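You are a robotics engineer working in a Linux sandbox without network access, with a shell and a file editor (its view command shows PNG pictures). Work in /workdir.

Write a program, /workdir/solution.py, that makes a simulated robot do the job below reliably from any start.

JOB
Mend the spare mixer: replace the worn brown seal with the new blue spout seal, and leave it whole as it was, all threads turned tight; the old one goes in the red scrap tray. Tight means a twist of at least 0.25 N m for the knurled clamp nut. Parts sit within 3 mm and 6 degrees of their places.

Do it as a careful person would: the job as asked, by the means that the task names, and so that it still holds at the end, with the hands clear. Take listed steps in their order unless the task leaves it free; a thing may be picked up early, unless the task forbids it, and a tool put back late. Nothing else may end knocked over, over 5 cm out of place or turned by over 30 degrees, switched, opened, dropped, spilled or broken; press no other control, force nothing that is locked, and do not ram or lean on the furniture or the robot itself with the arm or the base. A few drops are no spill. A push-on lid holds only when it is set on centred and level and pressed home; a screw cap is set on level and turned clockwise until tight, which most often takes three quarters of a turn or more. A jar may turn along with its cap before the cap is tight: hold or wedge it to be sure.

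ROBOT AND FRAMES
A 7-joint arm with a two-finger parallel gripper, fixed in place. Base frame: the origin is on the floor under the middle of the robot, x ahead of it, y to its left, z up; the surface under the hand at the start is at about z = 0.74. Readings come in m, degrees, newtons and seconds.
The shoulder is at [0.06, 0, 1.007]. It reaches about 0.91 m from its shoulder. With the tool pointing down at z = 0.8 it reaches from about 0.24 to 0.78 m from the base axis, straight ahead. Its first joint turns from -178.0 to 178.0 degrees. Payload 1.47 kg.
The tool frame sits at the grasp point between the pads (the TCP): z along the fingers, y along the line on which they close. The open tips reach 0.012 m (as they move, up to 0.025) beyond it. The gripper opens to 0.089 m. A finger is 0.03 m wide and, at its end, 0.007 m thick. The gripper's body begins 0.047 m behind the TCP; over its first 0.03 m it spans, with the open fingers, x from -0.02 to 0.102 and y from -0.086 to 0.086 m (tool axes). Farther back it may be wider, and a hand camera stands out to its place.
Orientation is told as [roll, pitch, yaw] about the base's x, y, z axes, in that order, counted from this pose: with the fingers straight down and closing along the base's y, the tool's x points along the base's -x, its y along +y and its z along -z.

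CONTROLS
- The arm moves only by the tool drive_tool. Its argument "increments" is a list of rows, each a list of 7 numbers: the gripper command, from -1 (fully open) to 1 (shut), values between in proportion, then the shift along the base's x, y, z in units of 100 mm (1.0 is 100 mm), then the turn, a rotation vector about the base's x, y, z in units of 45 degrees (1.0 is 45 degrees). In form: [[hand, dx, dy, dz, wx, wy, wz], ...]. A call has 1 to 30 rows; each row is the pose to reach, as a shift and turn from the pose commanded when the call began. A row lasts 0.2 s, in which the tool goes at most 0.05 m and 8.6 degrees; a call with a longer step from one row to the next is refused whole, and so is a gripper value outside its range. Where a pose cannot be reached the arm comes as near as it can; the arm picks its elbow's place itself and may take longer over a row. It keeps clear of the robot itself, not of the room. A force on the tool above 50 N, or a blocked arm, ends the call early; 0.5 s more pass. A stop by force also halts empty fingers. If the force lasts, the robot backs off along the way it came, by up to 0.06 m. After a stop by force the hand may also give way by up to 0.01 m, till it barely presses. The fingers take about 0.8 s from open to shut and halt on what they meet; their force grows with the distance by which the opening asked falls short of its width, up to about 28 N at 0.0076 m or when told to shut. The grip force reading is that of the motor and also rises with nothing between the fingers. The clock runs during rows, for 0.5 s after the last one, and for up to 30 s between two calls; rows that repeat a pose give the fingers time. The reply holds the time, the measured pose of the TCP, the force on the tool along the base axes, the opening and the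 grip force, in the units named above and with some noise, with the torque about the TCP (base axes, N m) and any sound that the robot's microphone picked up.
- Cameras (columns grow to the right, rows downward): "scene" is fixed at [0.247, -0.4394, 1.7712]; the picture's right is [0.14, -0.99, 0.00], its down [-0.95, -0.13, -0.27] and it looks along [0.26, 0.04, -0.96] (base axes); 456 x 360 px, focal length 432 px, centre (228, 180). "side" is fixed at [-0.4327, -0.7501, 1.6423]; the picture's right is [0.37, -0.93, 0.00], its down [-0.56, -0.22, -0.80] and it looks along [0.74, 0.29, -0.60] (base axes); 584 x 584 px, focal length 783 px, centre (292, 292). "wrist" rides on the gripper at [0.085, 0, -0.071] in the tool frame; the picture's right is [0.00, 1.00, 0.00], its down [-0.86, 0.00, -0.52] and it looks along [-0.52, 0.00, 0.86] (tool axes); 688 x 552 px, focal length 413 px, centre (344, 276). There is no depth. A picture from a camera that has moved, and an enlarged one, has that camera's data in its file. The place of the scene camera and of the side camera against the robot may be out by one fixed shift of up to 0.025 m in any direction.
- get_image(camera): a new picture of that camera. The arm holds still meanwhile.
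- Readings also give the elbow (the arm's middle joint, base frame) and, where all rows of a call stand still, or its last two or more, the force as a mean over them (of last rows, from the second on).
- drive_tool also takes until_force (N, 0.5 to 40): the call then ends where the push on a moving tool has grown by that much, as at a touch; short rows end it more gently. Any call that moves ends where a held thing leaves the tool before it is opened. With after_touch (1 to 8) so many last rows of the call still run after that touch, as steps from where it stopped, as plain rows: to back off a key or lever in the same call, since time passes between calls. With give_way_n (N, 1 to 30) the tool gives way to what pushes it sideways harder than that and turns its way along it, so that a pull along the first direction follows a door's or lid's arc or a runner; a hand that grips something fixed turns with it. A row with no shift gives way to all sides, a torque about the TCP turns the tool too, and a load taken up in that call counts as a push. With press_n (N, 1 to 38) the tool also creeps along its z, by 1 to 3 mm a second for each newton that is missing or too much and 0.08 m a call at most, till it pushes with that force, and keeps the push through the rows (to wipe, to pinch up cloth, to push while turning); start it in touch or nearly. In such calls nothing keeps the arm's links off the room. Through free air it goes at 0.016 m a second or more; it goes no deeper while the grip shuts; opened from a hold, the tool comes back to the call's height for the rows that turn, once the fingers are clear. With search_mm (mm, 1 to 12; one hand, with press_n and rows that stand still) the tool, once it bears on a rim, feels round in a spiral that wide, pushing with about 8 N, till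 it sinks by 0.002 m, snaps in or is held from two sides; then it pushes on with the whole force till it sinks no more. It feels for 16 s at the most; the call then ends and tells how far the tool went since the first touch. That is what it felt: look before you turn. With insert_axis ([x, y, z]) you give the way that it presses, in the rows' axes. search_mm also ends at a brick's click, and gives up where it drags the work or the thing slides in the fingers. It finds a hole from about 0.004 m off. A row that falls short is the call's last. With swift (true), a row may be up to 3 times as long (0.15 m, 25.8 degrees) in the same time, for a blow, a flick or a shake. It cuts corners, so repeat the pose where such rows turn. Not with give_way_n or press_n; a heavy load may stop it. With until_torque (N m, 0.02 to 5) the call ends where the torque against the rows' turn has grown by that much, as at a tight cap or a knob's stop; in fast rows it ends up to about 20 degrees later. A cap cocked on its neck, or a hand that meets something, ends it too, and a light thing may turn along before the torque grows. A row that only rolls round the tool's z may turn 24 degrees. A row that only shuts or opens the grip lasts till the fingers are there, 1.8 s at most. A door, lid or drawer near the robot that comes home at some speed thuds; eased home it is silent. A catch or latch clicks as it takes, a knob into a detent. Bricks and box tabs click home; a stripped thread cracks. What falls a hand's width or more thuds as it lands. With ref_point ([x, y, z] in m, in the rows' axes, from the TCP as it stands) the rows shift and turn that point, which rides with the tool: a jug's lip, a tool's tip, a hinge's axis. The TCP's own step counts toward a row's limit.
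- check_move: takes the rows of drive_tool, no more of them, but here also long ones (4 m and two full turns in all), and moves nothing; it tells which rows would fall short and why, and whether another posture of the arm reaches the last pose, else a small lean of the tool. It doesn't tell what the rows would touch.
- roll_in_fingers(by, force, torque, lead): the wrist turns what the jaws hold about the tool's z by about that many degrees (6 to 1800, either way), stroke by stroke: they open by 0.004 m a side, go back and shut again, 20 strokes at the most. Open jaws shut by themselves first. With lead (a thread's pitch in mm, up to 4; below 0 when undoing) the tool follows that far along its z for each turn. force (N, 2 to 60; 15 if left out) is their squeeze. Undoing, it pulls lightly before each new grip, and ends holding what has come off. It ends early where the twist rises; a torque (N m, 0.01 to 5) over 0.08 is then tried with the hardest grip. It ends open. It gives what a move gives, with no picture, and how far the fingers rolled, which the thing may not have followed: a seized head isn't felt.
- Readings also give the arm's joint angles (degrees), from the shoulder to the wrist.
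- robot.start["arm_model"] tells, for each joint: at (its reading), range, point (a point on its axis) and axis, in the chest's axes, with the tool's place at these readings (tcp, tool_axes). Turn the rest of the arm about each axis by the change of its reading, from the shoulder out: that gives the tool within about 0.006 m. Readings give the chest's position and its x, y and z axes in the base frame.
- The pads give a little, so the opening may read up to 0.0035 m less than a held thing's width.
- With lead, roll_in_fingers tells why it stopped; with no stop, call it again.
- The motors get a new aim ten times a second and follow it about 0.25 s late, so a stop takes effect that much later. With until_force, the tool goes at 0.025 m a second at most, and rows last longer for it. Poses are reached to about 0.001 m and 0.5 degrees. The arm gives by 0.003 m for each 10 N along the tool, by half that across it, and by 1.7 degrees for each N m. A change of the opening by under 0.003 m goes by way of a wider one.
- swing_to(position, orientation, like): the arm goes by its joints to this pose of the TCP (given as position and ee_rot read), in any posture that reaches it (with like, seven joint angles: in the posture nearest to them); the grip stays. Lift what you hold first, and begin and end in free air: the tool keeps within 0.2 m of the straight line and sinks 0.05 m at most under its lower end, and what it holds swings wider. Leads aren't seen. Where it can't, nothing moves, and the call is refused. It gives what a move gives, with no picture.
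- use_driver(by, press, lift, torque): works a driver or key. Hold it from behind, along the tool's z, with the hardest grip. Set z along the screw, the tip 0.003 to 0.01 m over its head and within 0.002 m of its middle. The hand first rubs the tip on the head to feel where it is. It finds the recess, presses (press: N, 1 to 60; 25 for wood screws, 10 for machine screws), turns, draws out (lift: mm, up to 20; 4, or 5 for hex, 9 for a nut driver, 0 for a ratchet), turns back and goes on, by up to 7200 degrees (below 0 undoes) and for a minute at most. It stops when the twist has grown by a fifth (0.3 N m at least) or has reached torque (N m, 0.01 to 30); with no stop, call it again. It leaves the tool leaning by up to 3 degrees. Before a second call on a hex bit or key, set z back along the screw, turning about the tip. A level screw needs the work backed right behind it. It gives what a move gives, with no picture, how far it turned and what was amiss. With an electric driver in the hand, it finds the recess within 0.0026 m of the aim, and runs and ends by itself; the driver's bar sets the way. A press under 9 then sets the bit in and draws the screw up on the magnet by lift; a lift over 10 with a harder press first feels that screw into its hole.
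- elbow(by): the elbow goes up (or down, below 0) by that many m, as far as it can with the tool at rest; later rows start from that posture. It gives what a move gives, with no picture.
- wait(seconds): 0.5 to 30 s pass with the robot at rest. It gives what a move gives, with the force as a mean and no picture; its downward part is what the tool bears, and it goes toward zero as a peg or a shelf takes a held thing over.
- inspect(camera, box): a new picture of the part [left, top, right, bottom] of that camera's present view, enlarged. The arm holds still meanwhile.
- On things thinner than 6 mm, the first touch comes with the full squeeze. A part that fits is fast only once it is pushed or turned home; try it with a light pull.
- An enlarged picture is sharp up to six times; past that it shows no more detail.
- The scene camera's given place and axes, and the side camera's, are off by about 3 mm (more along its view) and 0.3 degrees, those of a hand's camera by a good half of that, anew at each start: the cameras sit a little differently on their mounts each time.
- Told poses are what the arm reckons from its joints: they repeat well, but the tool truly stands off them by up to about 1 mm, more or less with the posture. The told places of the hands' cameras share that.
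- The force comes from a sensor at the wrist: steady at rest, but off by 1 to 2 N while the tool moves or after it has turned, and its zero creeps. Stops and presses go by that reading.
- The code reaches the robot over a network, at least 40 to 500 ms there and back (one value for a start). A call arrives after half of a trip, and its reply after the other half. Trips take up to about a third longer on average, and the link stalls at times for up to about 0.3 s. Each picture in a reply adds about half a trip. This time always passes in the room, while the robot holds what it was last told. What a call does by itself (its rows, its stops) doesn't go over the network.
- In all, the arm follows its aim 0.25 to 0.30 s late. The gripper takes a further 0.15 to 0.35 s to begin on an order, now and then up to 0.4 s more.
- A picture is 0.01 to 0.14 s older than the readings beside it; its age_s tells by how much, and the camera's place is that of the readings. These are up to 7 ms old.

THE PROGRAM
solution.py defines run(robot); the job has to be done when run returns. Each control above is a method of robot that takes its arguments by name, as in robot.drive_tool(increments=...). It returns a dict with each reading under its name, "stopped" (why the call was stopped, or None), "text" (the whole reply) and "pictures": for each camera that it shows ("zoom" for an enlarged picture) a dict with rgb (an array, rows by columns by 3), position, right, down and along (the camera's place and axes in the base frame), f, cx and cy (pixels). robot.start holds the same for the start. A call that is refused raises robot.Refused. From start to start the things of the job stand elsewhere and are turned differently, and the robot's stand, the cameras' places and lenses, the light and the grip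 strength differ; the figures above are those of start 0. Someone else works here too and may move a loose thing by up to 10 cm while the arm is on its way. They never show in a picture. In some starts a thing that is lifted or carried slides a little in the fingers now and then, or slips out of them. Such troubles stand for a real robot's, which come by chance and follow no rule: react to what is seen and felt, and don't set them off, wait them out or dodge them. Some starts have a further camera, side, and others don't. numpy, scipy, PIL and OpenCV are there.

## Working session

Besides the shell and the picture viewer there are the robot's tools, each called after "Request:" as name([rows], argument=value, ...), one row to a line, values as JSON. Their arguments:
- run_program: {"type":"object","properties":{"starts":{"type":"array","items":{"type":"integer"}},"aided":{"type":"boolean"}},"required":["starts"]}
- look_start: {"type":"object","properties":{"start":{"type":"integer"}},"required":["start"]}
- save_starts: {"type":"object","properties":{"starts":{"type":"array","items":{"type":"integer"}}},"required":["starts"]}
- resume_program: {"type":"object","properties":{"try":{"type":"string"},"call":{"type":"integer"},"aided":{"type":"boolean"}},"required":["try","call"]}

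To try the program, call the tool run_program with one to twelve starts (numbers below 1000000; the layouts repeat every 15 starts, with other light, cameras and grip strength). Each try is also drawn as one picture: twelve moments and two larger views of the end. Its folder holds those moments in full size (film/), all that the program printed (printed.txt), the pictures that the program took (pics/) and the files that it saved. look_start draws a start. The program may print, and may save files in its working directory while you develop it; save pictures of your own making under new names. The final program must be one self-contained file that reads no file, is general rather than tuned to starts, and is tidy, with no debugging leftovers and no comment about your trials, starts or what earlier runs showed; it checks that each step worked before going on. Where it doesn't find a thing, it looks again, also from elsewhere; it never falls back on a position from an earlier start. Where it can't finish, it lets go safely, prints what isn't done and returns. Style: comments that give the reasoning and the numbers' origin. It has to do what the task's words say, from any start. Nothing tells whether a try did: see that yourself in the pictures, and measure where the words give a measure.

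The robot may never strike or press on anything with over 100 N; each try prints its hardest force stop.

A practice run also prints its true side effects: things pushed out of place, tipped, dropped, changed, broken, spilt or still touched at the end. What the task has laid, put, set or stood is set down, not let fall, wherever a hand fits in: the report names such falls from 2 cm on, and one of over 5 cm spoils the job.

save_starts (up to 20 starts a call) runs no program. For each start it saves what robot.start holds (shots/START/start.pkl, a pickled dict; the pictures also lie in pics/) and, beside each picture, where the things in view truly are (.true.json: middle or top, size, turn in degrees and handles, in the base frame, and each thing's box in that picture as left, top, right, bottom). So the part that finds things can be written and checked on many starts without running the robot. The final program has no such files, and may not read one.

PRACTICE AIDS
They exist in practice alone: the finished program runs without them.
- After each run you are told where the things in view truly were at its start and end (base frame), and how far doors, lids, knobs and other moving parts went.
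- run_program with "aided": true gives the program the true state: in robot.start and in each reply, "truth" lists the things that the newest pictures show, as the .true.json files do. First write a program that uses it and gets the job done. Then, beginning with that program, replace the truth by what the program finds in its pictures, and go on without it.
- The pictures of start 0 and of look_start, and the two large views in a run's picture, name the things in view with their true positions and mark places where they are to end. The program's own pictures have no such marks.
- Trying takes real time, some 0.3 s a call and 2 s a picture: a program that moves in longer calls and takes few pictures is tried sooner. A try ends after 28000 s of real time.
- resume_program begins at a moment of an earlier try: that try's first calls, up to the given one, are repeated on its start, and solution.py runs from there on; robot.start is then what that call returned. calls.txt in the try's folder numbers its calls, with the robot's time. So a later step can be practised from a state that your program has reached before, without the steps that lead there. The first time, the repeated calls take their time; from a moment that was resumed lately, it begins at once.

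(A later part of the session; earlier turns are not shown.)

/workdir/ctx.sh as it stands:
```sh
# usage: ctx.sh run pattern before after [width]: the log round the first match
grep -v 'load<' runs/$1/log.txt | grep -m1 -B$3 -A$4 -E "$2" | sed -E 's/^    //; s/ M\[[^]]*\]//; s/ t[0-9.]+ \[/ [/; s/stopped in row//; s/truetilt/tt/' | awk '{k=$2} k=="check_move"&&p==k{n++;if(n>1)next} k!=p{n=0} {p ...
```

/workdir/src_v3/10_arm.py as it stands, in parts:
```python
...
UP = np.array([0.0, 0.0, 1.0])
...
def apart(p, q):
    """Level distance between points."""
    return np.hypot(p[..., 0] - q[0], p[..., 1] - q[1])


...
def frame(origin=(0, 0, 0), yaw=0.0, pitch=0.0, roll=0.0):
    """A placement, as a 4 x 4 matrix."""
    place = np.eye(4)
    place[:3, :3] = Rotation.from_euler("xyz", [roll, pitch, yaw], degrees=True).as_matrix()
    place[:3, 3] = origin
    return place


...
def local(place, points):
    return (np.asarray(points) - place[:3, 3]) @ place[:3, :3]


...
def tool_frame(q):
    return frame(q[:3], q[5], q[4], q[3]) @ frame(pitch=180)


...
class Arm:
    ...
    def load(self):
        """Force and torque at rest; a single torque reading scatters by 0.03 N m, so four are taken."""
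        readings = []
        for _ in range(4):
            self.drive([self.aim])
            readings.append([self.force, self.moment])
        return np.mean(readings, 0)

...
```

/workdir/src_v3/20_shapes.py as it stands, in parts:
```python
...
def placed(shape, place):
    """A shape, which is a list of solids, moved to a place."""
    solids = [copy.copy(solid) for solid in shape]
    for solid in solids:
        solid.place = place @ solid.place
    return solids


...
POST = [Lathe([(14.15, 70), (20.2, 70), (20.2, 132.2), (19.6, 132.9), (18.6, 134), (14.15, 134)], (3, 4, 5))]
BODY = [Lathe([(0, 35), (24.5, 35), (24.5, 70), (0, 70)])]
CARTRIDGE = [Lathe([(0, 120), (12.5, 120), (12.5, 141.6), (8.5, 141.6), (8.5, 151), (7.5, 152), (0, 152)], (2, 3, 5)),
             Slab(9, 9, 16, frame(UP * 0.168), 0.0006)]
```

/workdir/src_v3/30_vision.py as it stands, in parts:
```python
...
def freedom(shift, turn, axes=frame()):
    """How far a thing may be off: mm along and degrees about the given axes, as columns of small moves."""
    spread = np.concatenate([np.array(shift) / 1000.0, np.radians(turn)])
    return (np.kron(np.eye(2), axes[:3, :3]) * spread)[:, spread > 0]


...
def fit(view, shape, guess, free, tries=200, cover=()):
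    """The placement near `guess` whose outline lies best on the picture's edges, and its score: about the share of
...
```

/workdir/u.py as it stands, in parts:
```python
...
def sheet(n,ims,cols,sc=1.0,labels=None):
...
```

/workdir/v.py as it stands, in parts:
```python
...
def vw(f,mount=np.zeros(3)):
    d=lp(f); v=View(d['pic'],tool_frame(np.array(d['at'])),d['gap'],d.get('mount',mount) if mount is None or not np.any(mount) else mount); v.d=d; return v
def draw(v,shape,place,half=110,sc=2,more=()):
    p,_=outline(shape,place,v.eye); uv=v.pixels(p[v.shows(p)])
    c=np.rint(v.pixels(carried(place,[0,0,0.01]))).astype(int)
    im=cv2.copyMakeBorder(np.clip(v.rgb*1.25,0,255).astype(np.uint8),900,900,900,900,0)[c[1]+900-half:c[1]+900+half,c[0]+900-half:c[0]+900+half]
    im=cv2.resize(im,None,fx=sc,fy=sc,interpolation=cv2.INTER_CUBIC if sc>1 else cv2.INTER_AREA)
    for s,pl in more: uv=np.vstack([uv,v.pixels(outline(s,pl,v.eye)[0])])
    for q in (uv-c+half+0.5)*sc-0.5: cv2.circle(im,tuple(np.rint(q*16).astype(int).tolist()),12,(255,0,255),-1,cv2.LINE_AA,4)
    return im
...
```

```bash
cd /workdir && sh ctx.sh 035_start39 'PRINT spout: it slipped' 5 8 330; echo; sh ctx.sh 035_start40 '===== blue seal' 0 45 190
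```

```text
218 feel<reach_for<pick [0.4081,-0.3516,0.7741] [0.1,10.2,-135.6] F[0.0,0.3,0.3] g0.0367/0.0 J[23,0,122,17,36,-107] 
219 reach_for<pick [0.4081,-0.3513,0.7775] [0.2,10.1,-135.6] F[-0.2,0.0,0.0] g0.0367/0.1 J[22,0,122,17,37,-106] 
220 grip<close_on<pick [0.4081,-0.3512,0.7774] [0.1,10.2,-135.6] F[-0.43,0.41,0.18] g0.0207/24.2 J[22,0,122,17,37,-106] 
221 lift<pick [0.4081,-0.351,0.7973] [-0.2,10.0,-135.7] F[0.3,0.0,-2.4] g0.0207/23.8 J[20,0,122,16,40,-105] 
222 go<put_on [0.5638,-0.2909,0.954] [-0.1,2.0,-134.9] F[1.4,2.4,0.6] g0.012/0.0 J[22,3,90,1,67,-76] [' 11: the held thing left the tool; the commanded pose is now the measured one']
PRINT spout: it slipped out of the fingers
223 recover [0.5596,-0.2952,0.9529] [-0.2,1.8,-135.3] F[0.33,-0.03,0.14] g0.012/0.1 J[22,2,91,1,67,-76] 
224 grip<recover [0.5596,-0.2952,0.9529] [-0.2,1.8,-135.3] F[0.45,-0.05,0.08] g0.0367/0.2 J[22,2,91,1,67,-76] 
225 recover [0.5596,-0.296,0.9831] [-0.1,1.8,-135.3] F[0.4,0.1,0.0] g0.0367/0.0 J[21,2,87,1,72,-76] 
226 recover [0.5596,-0.2959,0.9827] [-0.2,1.8,-135.3] F[0.39,0.07,-0.08] g0.0367/0.0 J[21,2,87,1,72,-76] 
227 go<go_to_look<over_mixer [0.6261,-0.2525,0.9783] [0.0,-0.2,44.5] F[-0.07,0.25,-0.11] g0.0888/0.0 J[32,-23,74,12,77,105] 
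228 go<go_to_look<over_mixer [0.6261,-0.2525,0.9784] [0.0,-0.2,44.5] F[0.02,0.26,-0.3] g0.0888/0.1 J[32,-23,74,12,77,105] 
229 get_image seekonmixer-spout
SEARCH spout None true ([0.461, -0.322, 0.759], 92) all  sc 0.68

===== blue seal put_on
141 go<go_to_look<look_down [0.5491,0.3994,0.8952] [0.0,31.1,-141.0] F[0.4,0.1,-0.25] g0.0889/0.1 J[20,-4,117,4,12,-3] 
142 get_image find-blue
SEARCH blue seal at [0.5779, 0.4262, 0.7554] tilt 0.0 yaw 90.0 ERR [-0.1 1.2 -0.6] tt 0 yaw -114.0 all 0:0.68 sc 0.68
143 check_move 'every row is in reach'
CHOOSE_HOLD blue seal plain True w 0.05 tool [0.0 45.0 -150.0] miss 2 sc 0.00
144 go<reach_for<pick [0.5725,0.4232,0.7929] [0.2,44.9,-150.0] F[0.31,0.25,-0.23] g0.0661/0.1 J[42,-17,116,8,-19,11] 
145 feel<reach_for<pick [0.5723,0.4237,0.7749] [0.2,44.9,-150.0] F[0.1,-0.3,0.4] g0.0661/0.0 J[44,-16,115,8,-21,12] 
146 reach_for<pick [0.573,0.4238,0.7789] [0.2,44.9,-150.0] F[0.1,0.0,-0.2] g0.0661/0.1 J[44,-16,115,8,-21,12] 
147 grip<close_on<pick [0.5731,0.4236,0.7789] [0.2,44.9,-150.0] F[0.2,-0.13,-0.1] g0.0486/27.3 J[44,-16,115,8,-21,12] 
148 lift<pick [0.5725,0.4238,0.7987] [0.2,44.9,-150.0] F[-0.3,0.0,0.0] g0.0486/27.2 J[41,-17,116,8,-19,11] 
149 go<put_on [0.6149,0.1694,0.9547] [0.1,45.0,-163.1] F[-0.2,-0.21,0.0] g0.0486/27.8 J[5,-4,136,3,-6,-2] 
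150 inspect lookinhand-blue
LOOK_IN_HAND blue seal d [0.8 0.1 -1.9] tip [0.0 -0.4] tilt 0.5 yaw 76.4 ERR [0.5 0.7 -0.1] tt 0 yaw -128.0 sc 0.82
151 put_on [0.6158,0.1665,0.9412] [-0.4,44.9,-163.2] F[-0.3,-1.3,-0.4] g0.0483/26.5 J[7,8,137,3,-8,-3] 
156 feel<lower<put_on [0.616,0.1671,0.8985] [-0.5,44.9,-163.0] F[0.1,0.0,0.1] g0.0483/26.4 J[13,7,138,3,-16,-4] 
157 feel<lower<put_on [0.6164,0.1676,0.8933] [-0.5,44.9,-163.0] F[0.9,0.6,0.1] g0.0483/26.8 J[14,7,138,3,-16,-4] [' 10: touch']
158 lower<put_on [0.6162,0.1673,0.8935] [-0.6,45.1,-163.1] F[1.4,1.1,1.9] g0.0483/26.3 J[14,7,138,3,-17,-4] 
163 lower<put_on [0.6159,0.1677,0.8962] [-0.5,44.9,-163.0] F[-0.1,0.0,-0.3] g0.0483/26.9 J[14,7,138,3,-16,-4] 
164 feel<lower<put_on [0.6164,0.1683,0.8931] [-0.5,45.0,-163.0] F[1.0,0.3,1.1] g0.0483/26.5 J[14,7,138,3,-17,-4] [' 7: touch']
165 lower<put_on [0.6162,0.1682,0.893] [-0.6,45.1,-163.1] F[2.2,1.2,2.1] g0.0483/27.0 J[14,7,138,3,-17,-4] 
170 lower<put_on [0.6158,0.1681,0.8959] [-0.5,44.9,-163.0] F[0.0,0.0,0.2] g0.0483/26.3 J[14,7,138,3,-16,-4] 
171 feel<lower<put_on [0.616,0.1682,0.893] [-0.5,45.0,-163.0] F[0.7,0.4,1.0] g0.0483/26.7 J[14,7,138,3,-17,-4] [' 7: touch']
172 lower<put_on [0.6161,0.1684,0.8927] [-0.5,45.1,-163.1] F[0.6,0.2,1.7] g0.0483/26.7 J[14,7,138,3,-17,-4] 
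177 lower<put_on [0.6158,0.1684,0.8959] [-0.5,44.9,-163.0] F[0.0,0.0,-0.1] g0.0483/26.4 J[14,7,138,3,-16,-4] 
178 feel<lower<put_on [0.6159,0.1687,0.8926] [-0.5,45.0,-163.0] F[0.8,0.0,1.3] g0.0483/26.7 J[14,7,138,3,-17,-4] 
179 feel<lower<put_on [0.6168,0.1692,0.8882] [-0.4,44.9,-162.9] F[5.9,2.8,-4.0] g0.0483/26.6 J[15,6,137,4,-17,-4] [' 5: touch']
180 lower<put_on [0.6167,0.1692,0.8886] [-0.4,45.1,-162.9] F[4.1,2.1,-1.9] g0.0483/27.4 J[15,6,138,4,-18,-4] 
185 lower<put_on [0.6154,0.1686,0.8939] [-0.4,45.1,-162.9] F[0.2,0.2,-0.3] g0.0483/27.1 J[14,7,138,4,-17,-4] 
186 feel<lower<put_on [0.617,0.1693,0.8823] [-0.4,45.0,-162.9] F[1.7,1.3,-1.3] g0.0483/26.5 J[16,6,137,4,-18,-4] [' 8: touch']
187 lower<put_on [0.6166,0.1692,0.884] [-0.4,45.4,-163.0] F[2.2,1.2,1.6] g0.0483/26.6 J[16,7,138,3,-19,-4] 
192 lower<put_on [0.6169,0.1692,0.8865] [-0.4,45.2,-162.9] F[0.5,0.5,-0.7] g0.0483/26.7 J[15,6,138,4,-18,-4] 
LOWER blue seal False sc 0.00
193 lift<put_on [0.6164,0.1695,0.9489] [-0.4,45.2,-162.9] F[-0.2,0.1,0.3] g0.0483/26.5 J[6,8,136,4,-8,-4] 
194 inspect lookinhand-blue
LOOK_IN_HAND blue seal d [0.3 0.1 -3.9] tip [1.7 -0.6] tilt 2.0 yaw 76.8 ERR [0.2 0.4 0.1] tt 2 yaw -129.0 sc 0.85
195 put_on [0.6175,0.1703,0.9427] [-0.9,43.4,-163.3] F[0.0,0.1,0.2] g0.0483/27.1 J[7,8,135,4,-5,-4] 
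200 feel<lower<put_on [0.618,0.1697,0.8998] [-0.8,43.3,-163.1] F[0.4,-0.1,-0.2] g0.0483/26.7 J[13,8,136,4,-12,-4] 
201 feel<lower<put_on [0.6181,0.1696,0.8921] [-0.8,43.3,-163.1] F[0.3,-0.2,0.2] g0.0483/26.2 J[14,8,136,4,-14,-5] 
202 feel<lower<put_on [0.6182,0.1697,0.8368] [-0.6,43.5,-163.0] F[-1.0,-0.1,3.0] g0.0483/26.9 J[23,7,136,4,-22,-5] 
203 feel<lower<put_on [0.6184,0.1693,0.8364] [-0.8,43.4,-163.0] F[0.2,0.1,1.1] g0.0483/27.0 J[23,7,136,3,-22,-5] [' 3: touch']
204 lower<put_on [0.6183,0.1693,0.8364] [-0.8,43.5,-163.1] F[1.2,-1.6,2.3] g0.0483/26.5 J[23,7,136,4,-22,-5] 
209 lower<put_on [0.6182,0.1698,0.8392] [-0.8,43.3,-163.1] F[0.2,0.2,0.0] g0.0483/26.0 J[23,7,136,4,-22,-5] 
210 feel<lower<put_on [0.6185,0.1696,0.8364] [-0.8,43.4,-163.1] F[-0.1,-0.1,1.0] g0.0483/27.0 J[23,7,136,3,-22,-5] [' 5: touch']
211 lower<put_on [0.6185,0.1696,0.8364] [-0.8,43.4,-163.1] F[-0.4,-0.3,2.3] g0.0483/26.7 J[23,7,136,4,-22,-5] 
216 lower<put_on [0.618,0.1695,0.8391] [-0.8,43.3,-163.1] F[-0.13,-0.08,-0.38] g0.0483/26.7 J[23,7,136,4,-22,-5] 
```

```bash
cd /workdir && cat src/drops.py; cat nat.py; python3 nat.py '0[1-3]*' | cut -c1-170 | tail -42; grep -ho "stopped in row [0-9]*: [^']*" runs/*/log.txt | sed -E 's/stopped in row [0-9]+: //; s/[0-9.]+/N/g' | sort | uniq -c
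```

```text
def devsetup(robot,P=0.5,WILD=0.3):
    """dev only: lets parts fall at random moments"""
    rng=np.random.default_rng(int(abs(robot.start['joint angles'][0])*10+robot.start['pictures']['wrist']['rgb'].sum()))
    d0=Arm.drive; st=dict(key=None,left=None)
    def drive(a,poses,**k):
        j=robot.__dict__.get('job')
        if j and j.held:
            key=(j.held.name,robot.phase)
            if key!=st['key']: st.update(key=key,left=rng.uniform(0.02,0.38) if rng.random()<P else None)
            if st['left'] is not None:
                L=np.cumsum([np.linalg.norm((p-q)[:3]) for p,q in zip([a.aim]+poses,poses)])
                if L[-1]>st['left']:
                    i=int(np.searchsorted(L,st['left'])); st['left']=None
                    if d0(a,poses[:i+1],**k): return True
                    foot=(tool_frame(a.aim)@j.in_hand)[:3,3]; r=apart(foot,j.mixer.place[:3,3]); q=a.aim.copy(); wild=[0,0]
                    if (r>0.09 and foot[2]>0.83 or foot[2]>0.925) and rng.random()<WILD:
                        m=35 if r>0.09 else 12; wild=rng.uniform(-m,m,2); 
                        if j.held is j.spout or j.held.lean: wild[1]*=0.3
                        w=q.copy(); w[3:5]+=wild; d0(a,between(a.aim,w))
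                    robot.say('DROP',j.held.name,np.round(local(j.mixer.place,foot),3),np.round(wild))
                    h=a.hand; a.set_gap(j.width+0.02)
                    for hh in (a.hand,h):
                        a.hand=hh
                        try: d0(a,[a.aim]*4)
                        except Trouble: pass
                    if np.any(wild): d0(a,between(a.aim,q))
                    raise Trouble('dropped on purpose')
                st['left']-=L[-1]
        return d0(a,poses,**k)
    Arm.drive=drive
import glob,re,sys
tot=0
for d in sorted(glob.glob('runs/'+sys.argv[1])):
    try: L=open(d+'/log.txt').read().split('\n')
    except: continue
    ph=''
    for i,l in enumerate(L):
        if '=====' in l: ph=l.strip()[6:]; tot+=1
        if 'PRINT' in l and ('slipped' in l or 'not in the fingers' in l):
            prev=[x for x in L[max(0,i-6):i] if re.match(r'\d+ \S+ t\d',x)]
            if prev and prev[-1].split()[1].startswith('grip'): continue
            nxt=next((x for x in L[i:] if 'ERR' in x),'')
            print(d[5:],ph,'|',' > '.join(' '.join(x.split()[1:4:2]) for x in prev[-2:]),'|',re.sub(r' tilt.*truetilt',' tt',nxt[nxt.find('at'):])[:42])
print(tot,'transfers')
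020_start1 slide ring park | lift<pick [0.2477,0.6294,0.9436] > go<set_down<park [0.1274,0.4436,0.8379] | at [0.13, 0.4444, 0.7403] tt 0 yaw 55.0 sc
020_start1 spout park | lift<pick [0.2812,0.5953,0.9592] > go<set_down<park [-0.0129,0.5563,0.8485] | 
020_start1 spout park | go<set_down<park [-0.0129,0.5563,0.8485] > recover [-0.0129,0.5562,0.8487] | 
020_start10 handle put_on | lift<pick [0.4919,0.1721,0.7863] > go<put_on [0.5241,0.171,0.9086] | at [0.4679, 0.1643, 0.7403] tt 0 yaw 31.0 
020_start8 spout put_on | lift<pick [0.5364,0.0286,0.7949] > go<put_on [0.5384,0.0285,0.8119] | at [0.5779, 0.0656, 0.7451] tt 10 yaw -46.
023_start1 handle park | lift<pick [0.2472,0.6285,0.9472] > go<set_down<park [0.0185,0.61,0.9068] | at [0.1739, 0.5643, 0.7599] tt 90 yaw -26.
024_start6 handle park | lift<pick [0.3287,0.3106,0.7984] > go<set_down<park [0.3465,0.2752,0.8577] | at [0.4353, 0.4788, 0.7647] tt 174 yaw 57.
024_start6 brown seal scrap | lift<pick [0.5178,0.319,0.7863] > go<go_to_look<look_down [0.5737,0.2577,0.8657] | at [0.5638, 0.2642, 0.7561] tt 180 yaw 165
026_start6 handle park | lift<pick [0.5178,0.1761,0.7842] > go<set_down<park [0.5315,0.1587,0.8399] | at [0.5493, 0.1941, 0.7755] tt 0 yaw -32.0
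026_start6 handle park | grip<close_on<pick [0.531,0.1588,0.7642] > lift<pick [0.5315,0.1586,0.7852] | at [0.5321, 0.1606, 0.7414] tt 0 yaw 4.0 a
026_start8 spout park | grip<close_on<pick [0.4425,-0.3636,0.7814] > lift<pick [0.4425,-0.3641,0.8012] | at [0.4837, -0.3234, 0.7459] tt 10 yaw -45
030_start10 clamp nut put_on | grip<close_on<pick [0.6201,0.17,0.9015] > lift<pick [0.6202,0.17,0.9428] | at [0.6185, 0.1707, 0.8706] tt 10 yaw 69.0
032_start16 blue seal put_on | lift<pick [0.3373,0.4568,0.7863] > go<put_on [0.2445,0.6248,0.956] | at [0.2516, 0.6286, 0.8669] tt 139 yaw 22.
033_start16 handle park | lift<pick [0.2469,0.629,0.9471] > go<set_down<park [0.065,0.4634,0.8656] | at [0.0387, 0.6014, 0.741] tt 0 yaw 118.0 
033_start16 handle tip_over | lift<pick<sight_post [0.0629,0.4664,0.7884] > tip_over<sight_post [0.0636,0.4667,0.8223] | at [0.0565, 0.4739, 0.7383] tt 0 yaw 54.0 
033_start6 spout park | grip<close_on<pick [0.4166,0.4808,0.7771] > lift<pick<sight_post [0.4161,0.4808,0.7981] | at [0.4264, 0.5356, 0.7458] tt 10 yaw -7.0
033_start6 spout park | lift<pick<sight_post [0.4162,0.4827,0.7975] > go<set_down<park [0.4137,0.4379,0.8522] | at [0.4457, 0.5696, 0.7447] tt 10 yaw -9.0
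035_start32 spout park | grip<close_on<pick [0.6703,0.0733,0.8545] > lift<pick [0.6713,0.0664,0.9359] | 
035_start39 spout put_on | lift<pick [0.4081,-0.351,0.7973] > go<put_on [0.5638,-0.2909,0.954] | at [0.5306, -0.2887, 0.7665] tt 92 yaw -15
035_start43 slide ring put_on | lift<pick [0.5474,0.1703,0.7837] > go<put_on [0.6699,0.0697,0.9565] | at [0.67, 0.0684, 0.8543] tt 0 yaw 31.0 al
666 transfers
     19 it sank and bears again,or is held from two sides; the commanded pose is now the measured one
      1 the arm was blocked (forearm on something outside); the commanded pose is now the measured one
      1 the arm was blocked (hand on something outside); the commanded pose is now the measured one
      1 the arm was blocked; the commanded pose is now the measured one
     22 the held thing left the tool; the commanded pose is now the measured one
      1 the held thing left the tool; the commanded pose is now the measured one)
      1 the torque grew by the amount asked; the commanded pose is now the measured one
   1521 touch
```

```bash
cd /workdir && cat v.py fake.py ed.py
```

```text
from u import *
import time
for _f in sorted(glob.glob('src/[0-9]*.py')): exec(compile(open(_f).read(),_f,'exec'))
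RUNS=sorted(glob.glob('runs/01[345]_start*'),key=lambda s:int(s.split('start')[1]))
def vw(f,mount=np.zeros(3)):
    d=lp(f); v=View(d['pic'],tool_frame(np.array(d['at'])),d['gap'],d.get('mount',mount) if mount is None or not np.any(mount) else mount); v.d=d; return v
def draw(v,shape,place,half=110,sc=2,more=()):
    p,_=outline(shape,place,v.eye); uv=v.pixels(p[v.shows(p)])
    c=np.rint(v.pixels(carried(place,[0,0,0.01]))).astype(int)
    im=cv2.copyMakeBorder(np.clip(v.rgb*1.25,0,255).astype(np.uint8),900,900,900,900,0)[c[1]+900-half:c[1]+900+half,c[0]+900-half:c[0]+900+half]
    im=cv2.resize(im,None,fx=sc,fy=sc,interpolation=cv2.INTER_CUBIC if sc>1 else cv2.INTER_AREA)
    for s,pl in more: uv=np.vstack([uv,v.pixels(outline(s,pl,v.eye)[0])])
    for q in (uv-c+half+0.5)*sc-0.5: cv2.circle(im,tuple(np.rint(q*16).astype(int).tolist()),12,(255,0,255),-1,cv2.LINE_AA,4)
    return im
def tilt(T): return np.degrees(np.arccos(np.clip(T[2,2],-1,1)))

import copy
def placed(shape,pl):
    out=[copy.copy(s) for s in shape]
    for s in out: s.place=pl@s.place
    return out
def G(D,t,i=0): 
    fs=sorted(glob.glob(f'{D}/p*_{t}.pkl')); return fs[i] if fs else None
def tune(make,p,data,steps,rounds=3):
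    """coordinate search of shape parameters; data = [view, pose, free]"""
    p=np.array(p,float)
    def ev(p,upd=False):
        sh=make(*p); tot=[]
        for d in data:
            v,T,free=d; m,s=snap(v,sh,T,free,np.zeros((1,free.shape[1])),0)
            if upd: d[1]=nudged(T,free@m[0])
            tot.append(s[0])
        return np.mean(tot)
    for d in data: d[1]=fit(d[0],make(*p),d[1],d[2])[0]
    print('start',ev(p,True))
    for r in range(rounds):
        for i,st in enumerate(steps):
            if not st: continue
            c=[p+np.eye(len(p))[i]*st*k*0.6**r for k in(-2,-1,0,1,2)]
            p=c[int(np.argmax([ev(q) for q in c]))]; s=ev(p,True)
        print(np.round(p,2).tolist(),round(s,3))
    return p
from v import *
class FR:
    Refused=KeyError
    start=pickle.load(open('shots/2/start.pkl','rb'))
def job(d=None):
    j=Repair(FR()); j.arm.reaches=lambda *a:True
    if d is None: j.set_mixer(frame([0.67,0.12,0.74],-90)); return j
    j.set_mixer(d['mixer']); j.white=d['white']; j.mount=d['mount']
    for p in j.parts+[j.tray]:
        x=d['places'].get(p.name,(None,False)); p.place,p.mounted=x[:2]; p.lost_at=x[2] if len(x)>2 else None
    return j
def sub(f,*pairs):
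    s=open(f).read()
    for a,b in zip(pairs[::2],pairs[1::2]):
        assert s.count(a)==1,(s.count(a),a)
        s=s.replace(a,b)
    open(f,'w').write(s)
def span(f,a,b,new):
    s=open(f).read(); assert s.count(a)==1,(s.count(a),a); i=s.index(a); j=s.index(b,i+len(a)) if b else len(s)
    open(f,'w').write(s[:i]+new+s[j:])
A,S,V,T,L,H,J=['src/'+x+'.py' for x in '10_arm 20_shapes 30_vision 35_things 40_look 50_hands 60_job'.split()]
```

```bash
cd /workdir && cat > t_post.py <<'EOF'
from fake import *
ims=[]
for f in sorted(glob.glob('runs/0[23]*/p*_lookinhand-blue.pkl')):
    d=lp(f)
    if 'mixer' not in d or apart(np.array(d['at'][:3]),d['mixer'][:3,3])>0.02: continue
    v=vw(f); M=d['mixer']
    post,sc=fit(v,POST,M,freedom([1.5,1.5,1],[0,0,0]),cover=placed(CARTRIDGE,M))
    post2,sc2=fit(v,POST+BODY,M,freedom([0.7,0.7,0.5],[0,0,0]),cover=placed(CARTRIDGE,M))
    R=frame(yaw=d['at'][5])[:3,:3]
    e=(post-M)[:3,3]@R*1000; e2=(post2-M)[:3,3]@R*1000
    print(f[5:21],np.round(e,1),round(sc,2),np.round(e2,1),round(sc2,2))
    if np.hypot(*e[:2])>1.8 or '35_start40' in f: ims.append(draw(v,placed(POST,frame(-UP*0.13)),post@frame(UP*0.13),300,0.7))
sheet('a.png',ims[:6],3)
EOF
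python3 t_post.py
```

```text
020_start0/p128_ [0.1 1.8 0.8] 0.74 [0.1 1.8 0.6] 0.73
020_start10/p128 [ 0.6  5.4 -0.9] 0.66 [0.2 4.7 0.3] 0.41
020_start3/p128_ [0.7 1.4 0.4] 0.74 [0.7 1.4 0.2] 0.74
020_start4/p128_ [-0.8  1.1 -0.3] 0.71 [-0.8  1.1 -0.2] 0.7
020_start4/p132_ [-0.8  0.6 -0.2] 0.71 [-0.8  0.6 -0.1] 0.7
020_start6/p128_ [0.2 1.  0.1] 0.71 [0.2 1.  0.1] 0.71
020_start6/p133_ [ 0.2  1.  -0.2] 0.76 [ 0.2  1.  -0.1] 0.75
020_start7/p128_ [0.5 1.2 0.4] 0.78 [0.5 1.2 0.3] 0.77
020_start8/p128_ [0.  1.3 0.7] 0.76 [0.  1.3 0.5] 0.75
022_start1/p142_ [-0.8 -0.2  0.1] 0.72 [-0.8 -0.2  0.1] 0.72
022_start5/p142_ [ 0.2 -0.4  0.1] 0.75 [ 0.2 -0.4  0.1] 0.75
022_start8/p142_ [-0.5  0.   0.5] 0.77 [-0.5  0.   0.3] 0.76
023_start1/p198_ [-0.4 -0.3 -0. ] 0.74 [-0.4 -0.3  0. ] 0.74
023_start11/p142 [-0.4 -0.3 -0. ] 0.75 [-0.4 -0.3  0. ] 0.75
023_start12/p142 [-0.4  0.   0.2] 0.75 [-0.4  0.   0.2] 0.75
023_start14/p148 [-0.7 -1.1  0.3] 0.69 [-0.7 -1.1  0.2] 0.69
023_start5/p142_ [ 0.1 -0.5  0.1] 0.74 [ 0.1 -0.5  0.1] 0.75
023_start9/p142_ [-0.7 -0.8  0.1] 0.75 [-0.6 -0.8  0.1] 0.74
024_start3/p301_ [ 0.3 -0.   0.1] 0.75 [ 0.3 -0.   0.1] 0.74
024_start6/p404_ [-0.5 -0.3 -0.3] 0.73 [-0.5 -0.3 -0.1] 0.73
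026_start0/p348_ [-0.2  0.3  0. ] 0.76 [-0.2  0.3  0.1] 0.75
026_start10/p293 [ 0.2 -0.   0.6] 0.76 [ 0.2 -0.   0.4] 0.76
026_start2/p288_ [-0.4 -0.3  0.7] 0.76 [-0.4 -0.3  0.4] 0.75
026_start2/p324_ [-0.5 -0.2  0.9] 0.73 [-0.5 -0.2  0.6] 0.71
026_start3/p189_ [ 0.4 -0.2  0.3] 0.77 [ 0.4 -0.2  0.2] 0.77
026_start3/p210_ [ 0.1 -0.   0.1] 0.76 [ 0.1 -0.   0.1] 0.76
026_start4/p460_ [-0.8 -0.3 -0.2] 0.73 [-0.8 -0.3 -0.1] 0.72
026_start4/p496_ [-0.9 -0.5 -0.1] 0.7 [-0.9 -0.5 -0. ] 0.69
026_start7/p221_ [-0.3  0.1  0.2] 0.78 [-0.3  0.1  0.1] 0.79
026_start9/p244_ [-0.6 -0.4  0. ] 0.75 [-0.5 -0.4  0. ] 0.76
030_start0/p417_ [ 0.2  0.1 -0. ] 0.75 [0.2 0.1 0. ] 0.75
030_start10/p214 [-0.8 -4.  -1.1] 0.68 [-0.8 -3.9 -0.3] 0.58
030_start17/p318 [-0.3 -0.   0.1] 0.78 [-0.3 -0.   0.1] 0.78
030_start19/p103 [-0.1  0.4  0. ] 0.73 [-0.1  0.4  0. ] 0.73
030_start19/p107 [-0.1  0.   0.3] 0.74 [-0.1  0.   0.2] 0.73
030_start19/p114 [0.1 0.1 0.2] 0.74 [0.1 0.1 0.1] 0.74
030_start19/p118 [-0.1  0.1  0.2] 0.73 [-0.1  0.1  0.1] 0.73
030_start19/p123 [-0.1  0.2  0.5] 0.69 [-0.1  0.2  0.3] 0.66
030_start19/p129 [0.1 0.  0.3] 0.75 [0.1 0.  0.2] 0.75
030_start19/p133 [0.  0.2 0.1] 0.74 [0.  0.2 0.1] 0.73
030_start19/p138 [ 0.   0.1 -0.2] 0.74 [ 0.   0.1 -0.1] 0.74
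030_start19/p527 [-0.1  2.4 -0. ] 0.68 [-0.1  2.4 -0. ] 0.66
030_start19/p571 [ 0.1 -0.6  0.5] 0.72 [ 0.1 -0.6  0.3] 0.71
030_start19/p615 [0.1 0.3 0.3] 0.71 [0.1 0.3 0.2] 0.71
030_start19/p678 [-0.1  0.2 -0. ] 0.74 [-0.1  0.2  0. ] 0.74
030_start19/p722 [0.1 0.3 0.2] 0.74 [0.1 0.3 0.1] 0.73
030_start19/p766 [ 0.   0.3 -0. ] 0.75 [0.  0.3 0. ] 0.75
030_start19/p829 [0.1 0.1 0.2] 0.73 [0.1 0.1 0.2] 0.74
030_start19/p873 [-0.   0.2 -0.1] 0.73 [-0.   0.2 -0. ] 0.73
030_start19/p917 [-0.2  0.2  0.4] 0.71 [-0.2  0.2  0.3] 0.72
030_start19/p986 [-0.   0.3 -0. ] 0.74 [-0.   0.3  0. ] 0.74
030_start3/p205_ [ 0.2 -0.1  0.3] 0.76 [ 0.3 -0.1  0.2] 0.76
030_start3/p322_ [0.2 0.5 0.3] 0.75 [0.2 0.5 0.2] 0.76
030_start8/p1020 [-0.9  0.6  0.2] 0.68 [-0.9  0.6  0.1] 0.66
030_start8/p1083 [-0.5  0.2  0.2] 0.74 [-0.5  0.2  0.1] 0.73
030_start8/p1128 [-0.7  0.8  0.2] 0.73 [-0.7  0.7  0.2] 0.72
030_start8/p1172 [-0.5  0.5  0.3] 0.73 [-0.5  0.5  0.2] 0.73
030_start8/p1235 [-0.7  0.5  0.4] 0.73 [-0.7  0.4  0.3] 0.7
030_start8/p1279 [-0.7  0.5  0.5] 0.73 [-0.7  0.5  0.3] 0.72
030_start8/p1323 [-0.5  0.4  0.3] 0.73 [-0.5  0.4  0.2] 0.73
030_start8/p1386 [-0.6  0.6  0.2] 0.74 [-0.6  0.6  0.1] 0.72
030_start8/p1430 [-0.8  0.7  0.3] 0.74 [-0.8  0.7  0.2] 0.73
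030_start8/p1474 [-0.5  0.5  0.6] 0.73 [-0.5  0.5  0.4] 0.72
030_start8/p1537 [-0.7  0.6  0.3] 0.73 [-0.7  0.6  0.2] 0.73
030_start8/p1581 [-0.9  0.5  0.3] 0.74 [-0.9  0.5  0.2] 0.74
030_start8/p1625 [-0.7  0.7  0.3] 0.73 [-0.7  0.7  0.2] 0.73
030_start8/p630_ [-0.7  0.6  0.3] 0.76 [-0.7  0.5  0.2] 0.75
030_start8/p674_ [-0.6  0.6  0.2] 0.72 [-0.6  0.6  0.1] 0.72
030_start8/p718_ [-0.7  0.4  0.3] 0.71 [-0.7  0.4  0.2] 0.71
030_start8/p781_ [-0.7  0.4  0.3] 0.75 [-0.7  0.4  0.2] 0.75
030_start8/p825_ [-0.9  0.5  0.1] 0.73 [-0.9  0.5  0.1] 0.73
030_start8/p869_ [-0.9  0.7  0.3] 0.71 [-0.9  0.7  0.2] 0.69
030_start8/p932_ [-0.8  0.5  0.2] 0.75 [-0.8  0.5  0.2] 0.74
030_start8/p976_ [-0.9  0.4  0.4] 0.68 [-0.9  0.4  0.3] 0.65
032_start14/p181 [-0.5 -0.3  0. ] 0.74 [-0.5 -0.3  0. ] 0.73
032_start16/p285 [0.4 0.2 0.9] 0.69 [0.4 0.2 0.6] 0.68
032_start18/p151 [-0.  -0.2  0.2] 0.81 [-0.  -0.2  0.1] 0.82
032_start19/p252 [0.2 0.3 0.2] 0.74 [0.2 0.3 0.1] 0.74
032_start3/p206_ [ 0.5 -0.3 -0.2] 0.75 [ 0.5 -0.3 -0.1] 0.75
032_start3/p246_ [ 0.2 -0.3 -0.2] 0.74 [ 0.2 -0.3 -0.1] 0.74
035_start33/p151 [-1.1 -0.3 -0.2] 0.77 [-1.1 -0.3 -0.1] 0.77
035_start34/p151 [-0.4  0.2 -0.1] 0.73 [-0.4  0.2 -0. ] 0.73
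035_start35/p151 [ 0.6 -1.5 -0.1] 0.77 [ 0.6 -1.4  0. ] 0.75
035_start36/p151 [-0.6  0.1  0.3] 0.73 [-0.6  0.1  0.2] 0.73
035_start37/p150 [ 0.2 -0.1  0.1] 0.75 [ 0.2 -0.1  0.1] 0.75
035_start38/p150 [ 0.  -0.4  0. ] 0.71 [ 0.  -0.4  0. ] 0.71
035_start39/p150 [-0.1  0.3  0.3] 0.77 [-0.1  0.3  0.2] 0.76
035_start39/p194 [-0.   0.4  0.3] 0.74 [-0.   0.4  0.2] 0.73
035_start40/p150 [-0.   2.2  0.1] 0.76 [0.  2.2 0. ] 0.73
035_start40/p194 [0.1 0.1 0.3] 0.74 [0.1 0.1 0.2] 0.74
035_start40/p239 [-0.2 -0.6  0.2] 0.71 [-0.2 -0.6  0.1] 0.68
035_start40/p302 [ 0.1 -0.4  0.1] 0.75 [ 0.1 -0.4  0.1] 0.75
035_start40/p345 [0.2 0.  0.1] 0.74 [0.2 0.  0. ] 0.73
035_start41/p152 [-0.  -0.1 -0.1] 0.74 [-0.  -0.1 -0. ] 0.74
035_start42/p150 [ 1.3 -0.9  0.1] 0.78 [ 1.3 -0.9  0.1] 0.74
035_start43/p151 [ 0.2  0.3 -0.3] 0.77 [ 0.2  0.3 -0.2] 0.77
```

View /workdir/pics/a.png

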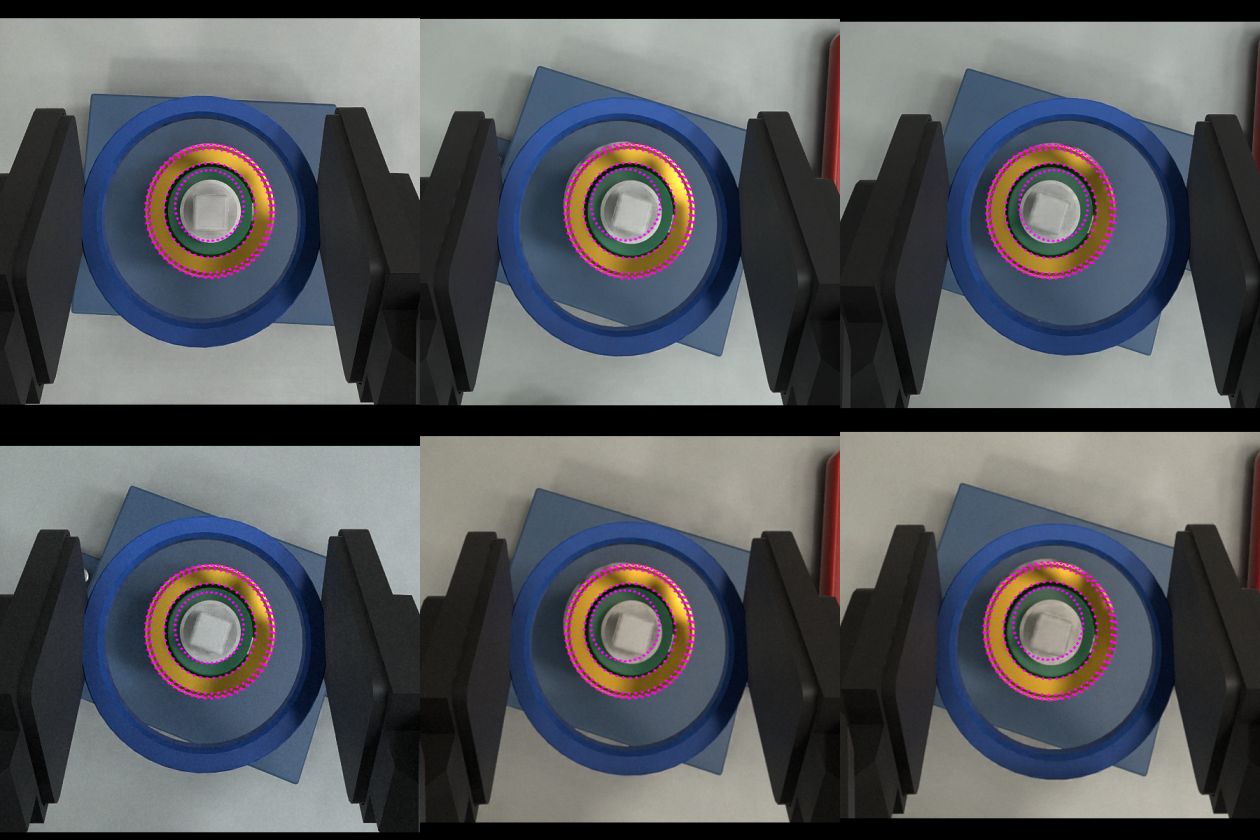

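```bash
cd /workdir && cat > t_mov.py <<'EOF'
from fake import *
out=[]
for D in sorted(glob.glob('runs/03[025]*'))+['runs/020_start10']:
    fs=sorted(glob.glob(D+'/p*.pkl')); E=[]
    for f in fs:
        d=pickle.load(open(f,'rb')); E.append(local(tool_frame(np.array(d['at'])),np.array(d['pic']['position'])))
    E=np.array(E); E=(E-np.median(E,0))*1000; n=np.linalg.norm(E,axis=1); out+=list(n)
    for f,e,x in zip(fs,E,n):
        if x>0.9 or any(k in f for k in('035_start40/p150','030_start10/p214','020_start10/p128','030_start19/p527')): print(f[5:-4],np.round(e,1))
print(len(out),np.percentile(out,[50,90,99]))
EOF
python3 t_mov.py | tail -30; grep -B2 -A3 '^214 ' runs/030_start10/log.txt | cut -c1-170;  grep -B2 -A3 '^150 ' runs/035_start40/log.txt | cut -c1-170; grep -B2 -A3 '^128 ' runs/020_start10/log.txt | cut -c1-170
```

```text
035_start32/p119_seekonmixer-spout [-1.  -0.6 -0.3]
035_start32/p137_seekonmixer-spout [-0.9 -0.7 -0.5]
035_start32/p155_seekonmixer-spout [-0.9 -0.6 -0.5]
035_start33/p005_surveymixer [-0.6  1.  -0.1]
035_start33/p186_seenonseat-spout [-0.7  0.8  0. ]
035_start33/p265_seenonseat-spout [-0.6  0.8  0.2]
035_start34/p151_lookinhand-blue [0.6 1.  0.3]
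035_start34/p174_lookinhand-spout [-1.  -0.1  0. ]
035_start35/p134_lookinhand-brown [ 0.3 -0.8  0.6]
035_start35/p187_seenonseat-spout [-0.8 -0.5 -0.4]
035_start35/p265_seenonseat-spout [-1.1 -0.3 -0.2]
035_start35/p313_seenonseat-handle [-1.  -0.6  0.1]
035_start36/p005_surveymixer [-0.4 -1.  -0.2]
035_start36/p187_seenonseat-spout [-0.7 -0.8 -0. ]
035_start36/p281_seenonseat-spout [-0.6 -1.1 -0. ]
035_start36/p337_seenonseat-handle [-0.8 -1.  -0.4]
035_start38/p101_lookinhand-slide [-0.8 -0.4 -0.2]
035_start40/p005_surveymixer [-0.9 -0.   0. ]
035_start40/p150_lookinhand-blue [ 0.2  0.1 -0.4]
035_start40/p302_lookinhand-blue [-0.   1.3 -0.4]
035_start40/p524_seenonseat-handle [-1.2  0.4 -0.1]
035_start41/p102_lookinhand-slide [-0.6 -0.8 -0.1]
035_start43/p003_findmixer [ 0.8 -0.3  0.4]
035_start43/p014_ [ 0.9 -0.4 -0. ]
035_start43/p131_find-scrap [ 1.1 -0.3  0.4]
035_start43/p134_lookinhand-brown [ 0.9 -0.4  0.5]
035_start43/p151_lookinhand-blue [ 0.5 -0.8  0.3]
035_start43/p320_find-handle [ 0.7 -0.4  0.3]
020_start10/p128_lookinhand-blue [-0.6  5.1  1.7]
3102 [0.40995296 0.81086535 1.3326588 ]
212 lift<pick t543.7 [0.5734,0.4217,0.7986] [-0.1,44.8,-135.2] F[0.2,0.0,-0.2] M[0.01,0.0,0.0] g0.0496/27.4 J[40,2,116,-19,-21,10] 
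213 go<put_on t547.3 [0.6147,0.1654,0.9577] [0.5,45.0,-162.8] F[0.03,-0.25,-0.47] M[0.1,0.02,0.06] g0.0496/27.3 J[4,4,136,-16,-6,14] 
214 inspect lookinhand-blue
    LOOK_IN_HAND blue seal d [0.4 -3.0 1.3] tip [0.5 -0.7] tilt 1.2 yaw 61.2 ERR [0.2 1.1 0.4] truetilt 1 yaw -142.0 sc 0.83
215 put_on t549.7 [0.6132,0.1693,0.9435] [-1.3,44.5,-162.9] F[0.2,-0.3,-0.3] M[0.05,-0.01,0.02] g0.0496/27.5 J[6,19,136,-14,-7,10] 
216 load<lower<put_on t550.5 [0.6134,0.1688,0.9437] [-1.2,44.5,-162.9] F[0.12,0.04,-0.31] M[0.0,-0.06,-0.02] g0.0496/27.5 J[6,19,136,-14,-7,10] 
148 lift<pick t405.2 [0.5725,0.4238,0.7987] [0.2,44.9,-150.0] F[-0.3,0.0,0.0] M[0.0,-0.03,0.0] g0.0486/27.2 J[41,-17,116,8,-19,11] 
149 go<put_on t410.1 [0.6149,0.1694,0.9547] [0.1,45.0,-163.1] F[-0.2,-0.21,0.0] M[0.08,-0.01,0.08] g0.0486/27.8 J[5,-4,136,3,-6,-2] 
150 inspect lookinhand-blue
    LOOK_IN_HAND blue seal d [0.8 0.1 -1.9] tip [0.0 -0.4] tilt 0.5 yaw 76.4 ERR [0.5 0.7 -0.1] truetilt 0 yaw -128.0 sc 0.82
151 put_on t412.6 [0.6158,0.1665,0.9412] [-0.4,44.9,-163.2] F[-0.3,-1.3,-0.4] M[0.13,-0.1,0.09] g0.0483/26.5 J[7,8,137,3,-8,-3] 
152 load<lower<put_on t414.6 [0.6157,0.167,0.9413] [-0.4,44.9,-163.0] F[-0.27,0.0,-0.01] M[0.0,-0.06,-0.02] g0.0483/26.6 J[7,9,137,2,-8,-3] 
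126 lift<pick t299.4 [0.5728,0.4224,0.7999] [0.2,45.1,-140.2] F[0.0,-0.1,-0.2] M[0.02,-0.01,0.0] g0.0496/27.5 J3=10.0 
127 go<put_on t303.0 [0.6134,0.1723,0.957] [0.1,45.1,-162.5] F[0.02,-0.1,-0.01] M[-0.13,0.02,-0.12] g0.0496/27.3 J3=-6.1 
128 inspect lookinhand-blue
    LOOK_IN_HAND blue seal d [-0.1 4.3 -0.7] tip [-1.8 2.2] tilt 2.8 yaw -70.3 ERR [-0.4 0.6 0.7] truetilt 4 yaw -136.0 sc 0.74
129 put_on t304.6 [0.6138,0.1699,0.943] [3.0,46.6,-163.7] F[0.07,-0.49,-0.06] M[0.03,0.0,0.02] g0.0496/27.1 J3=-29.1 
130 feel<put_on t311.3 [0.6136,0.1698,0.8543] [3.0,46.6,-163.7] F[-0.2,0.2,0.2] M[-0.03,0.01,-0.03] g0.0496/27.6 J3=-12.5 
```

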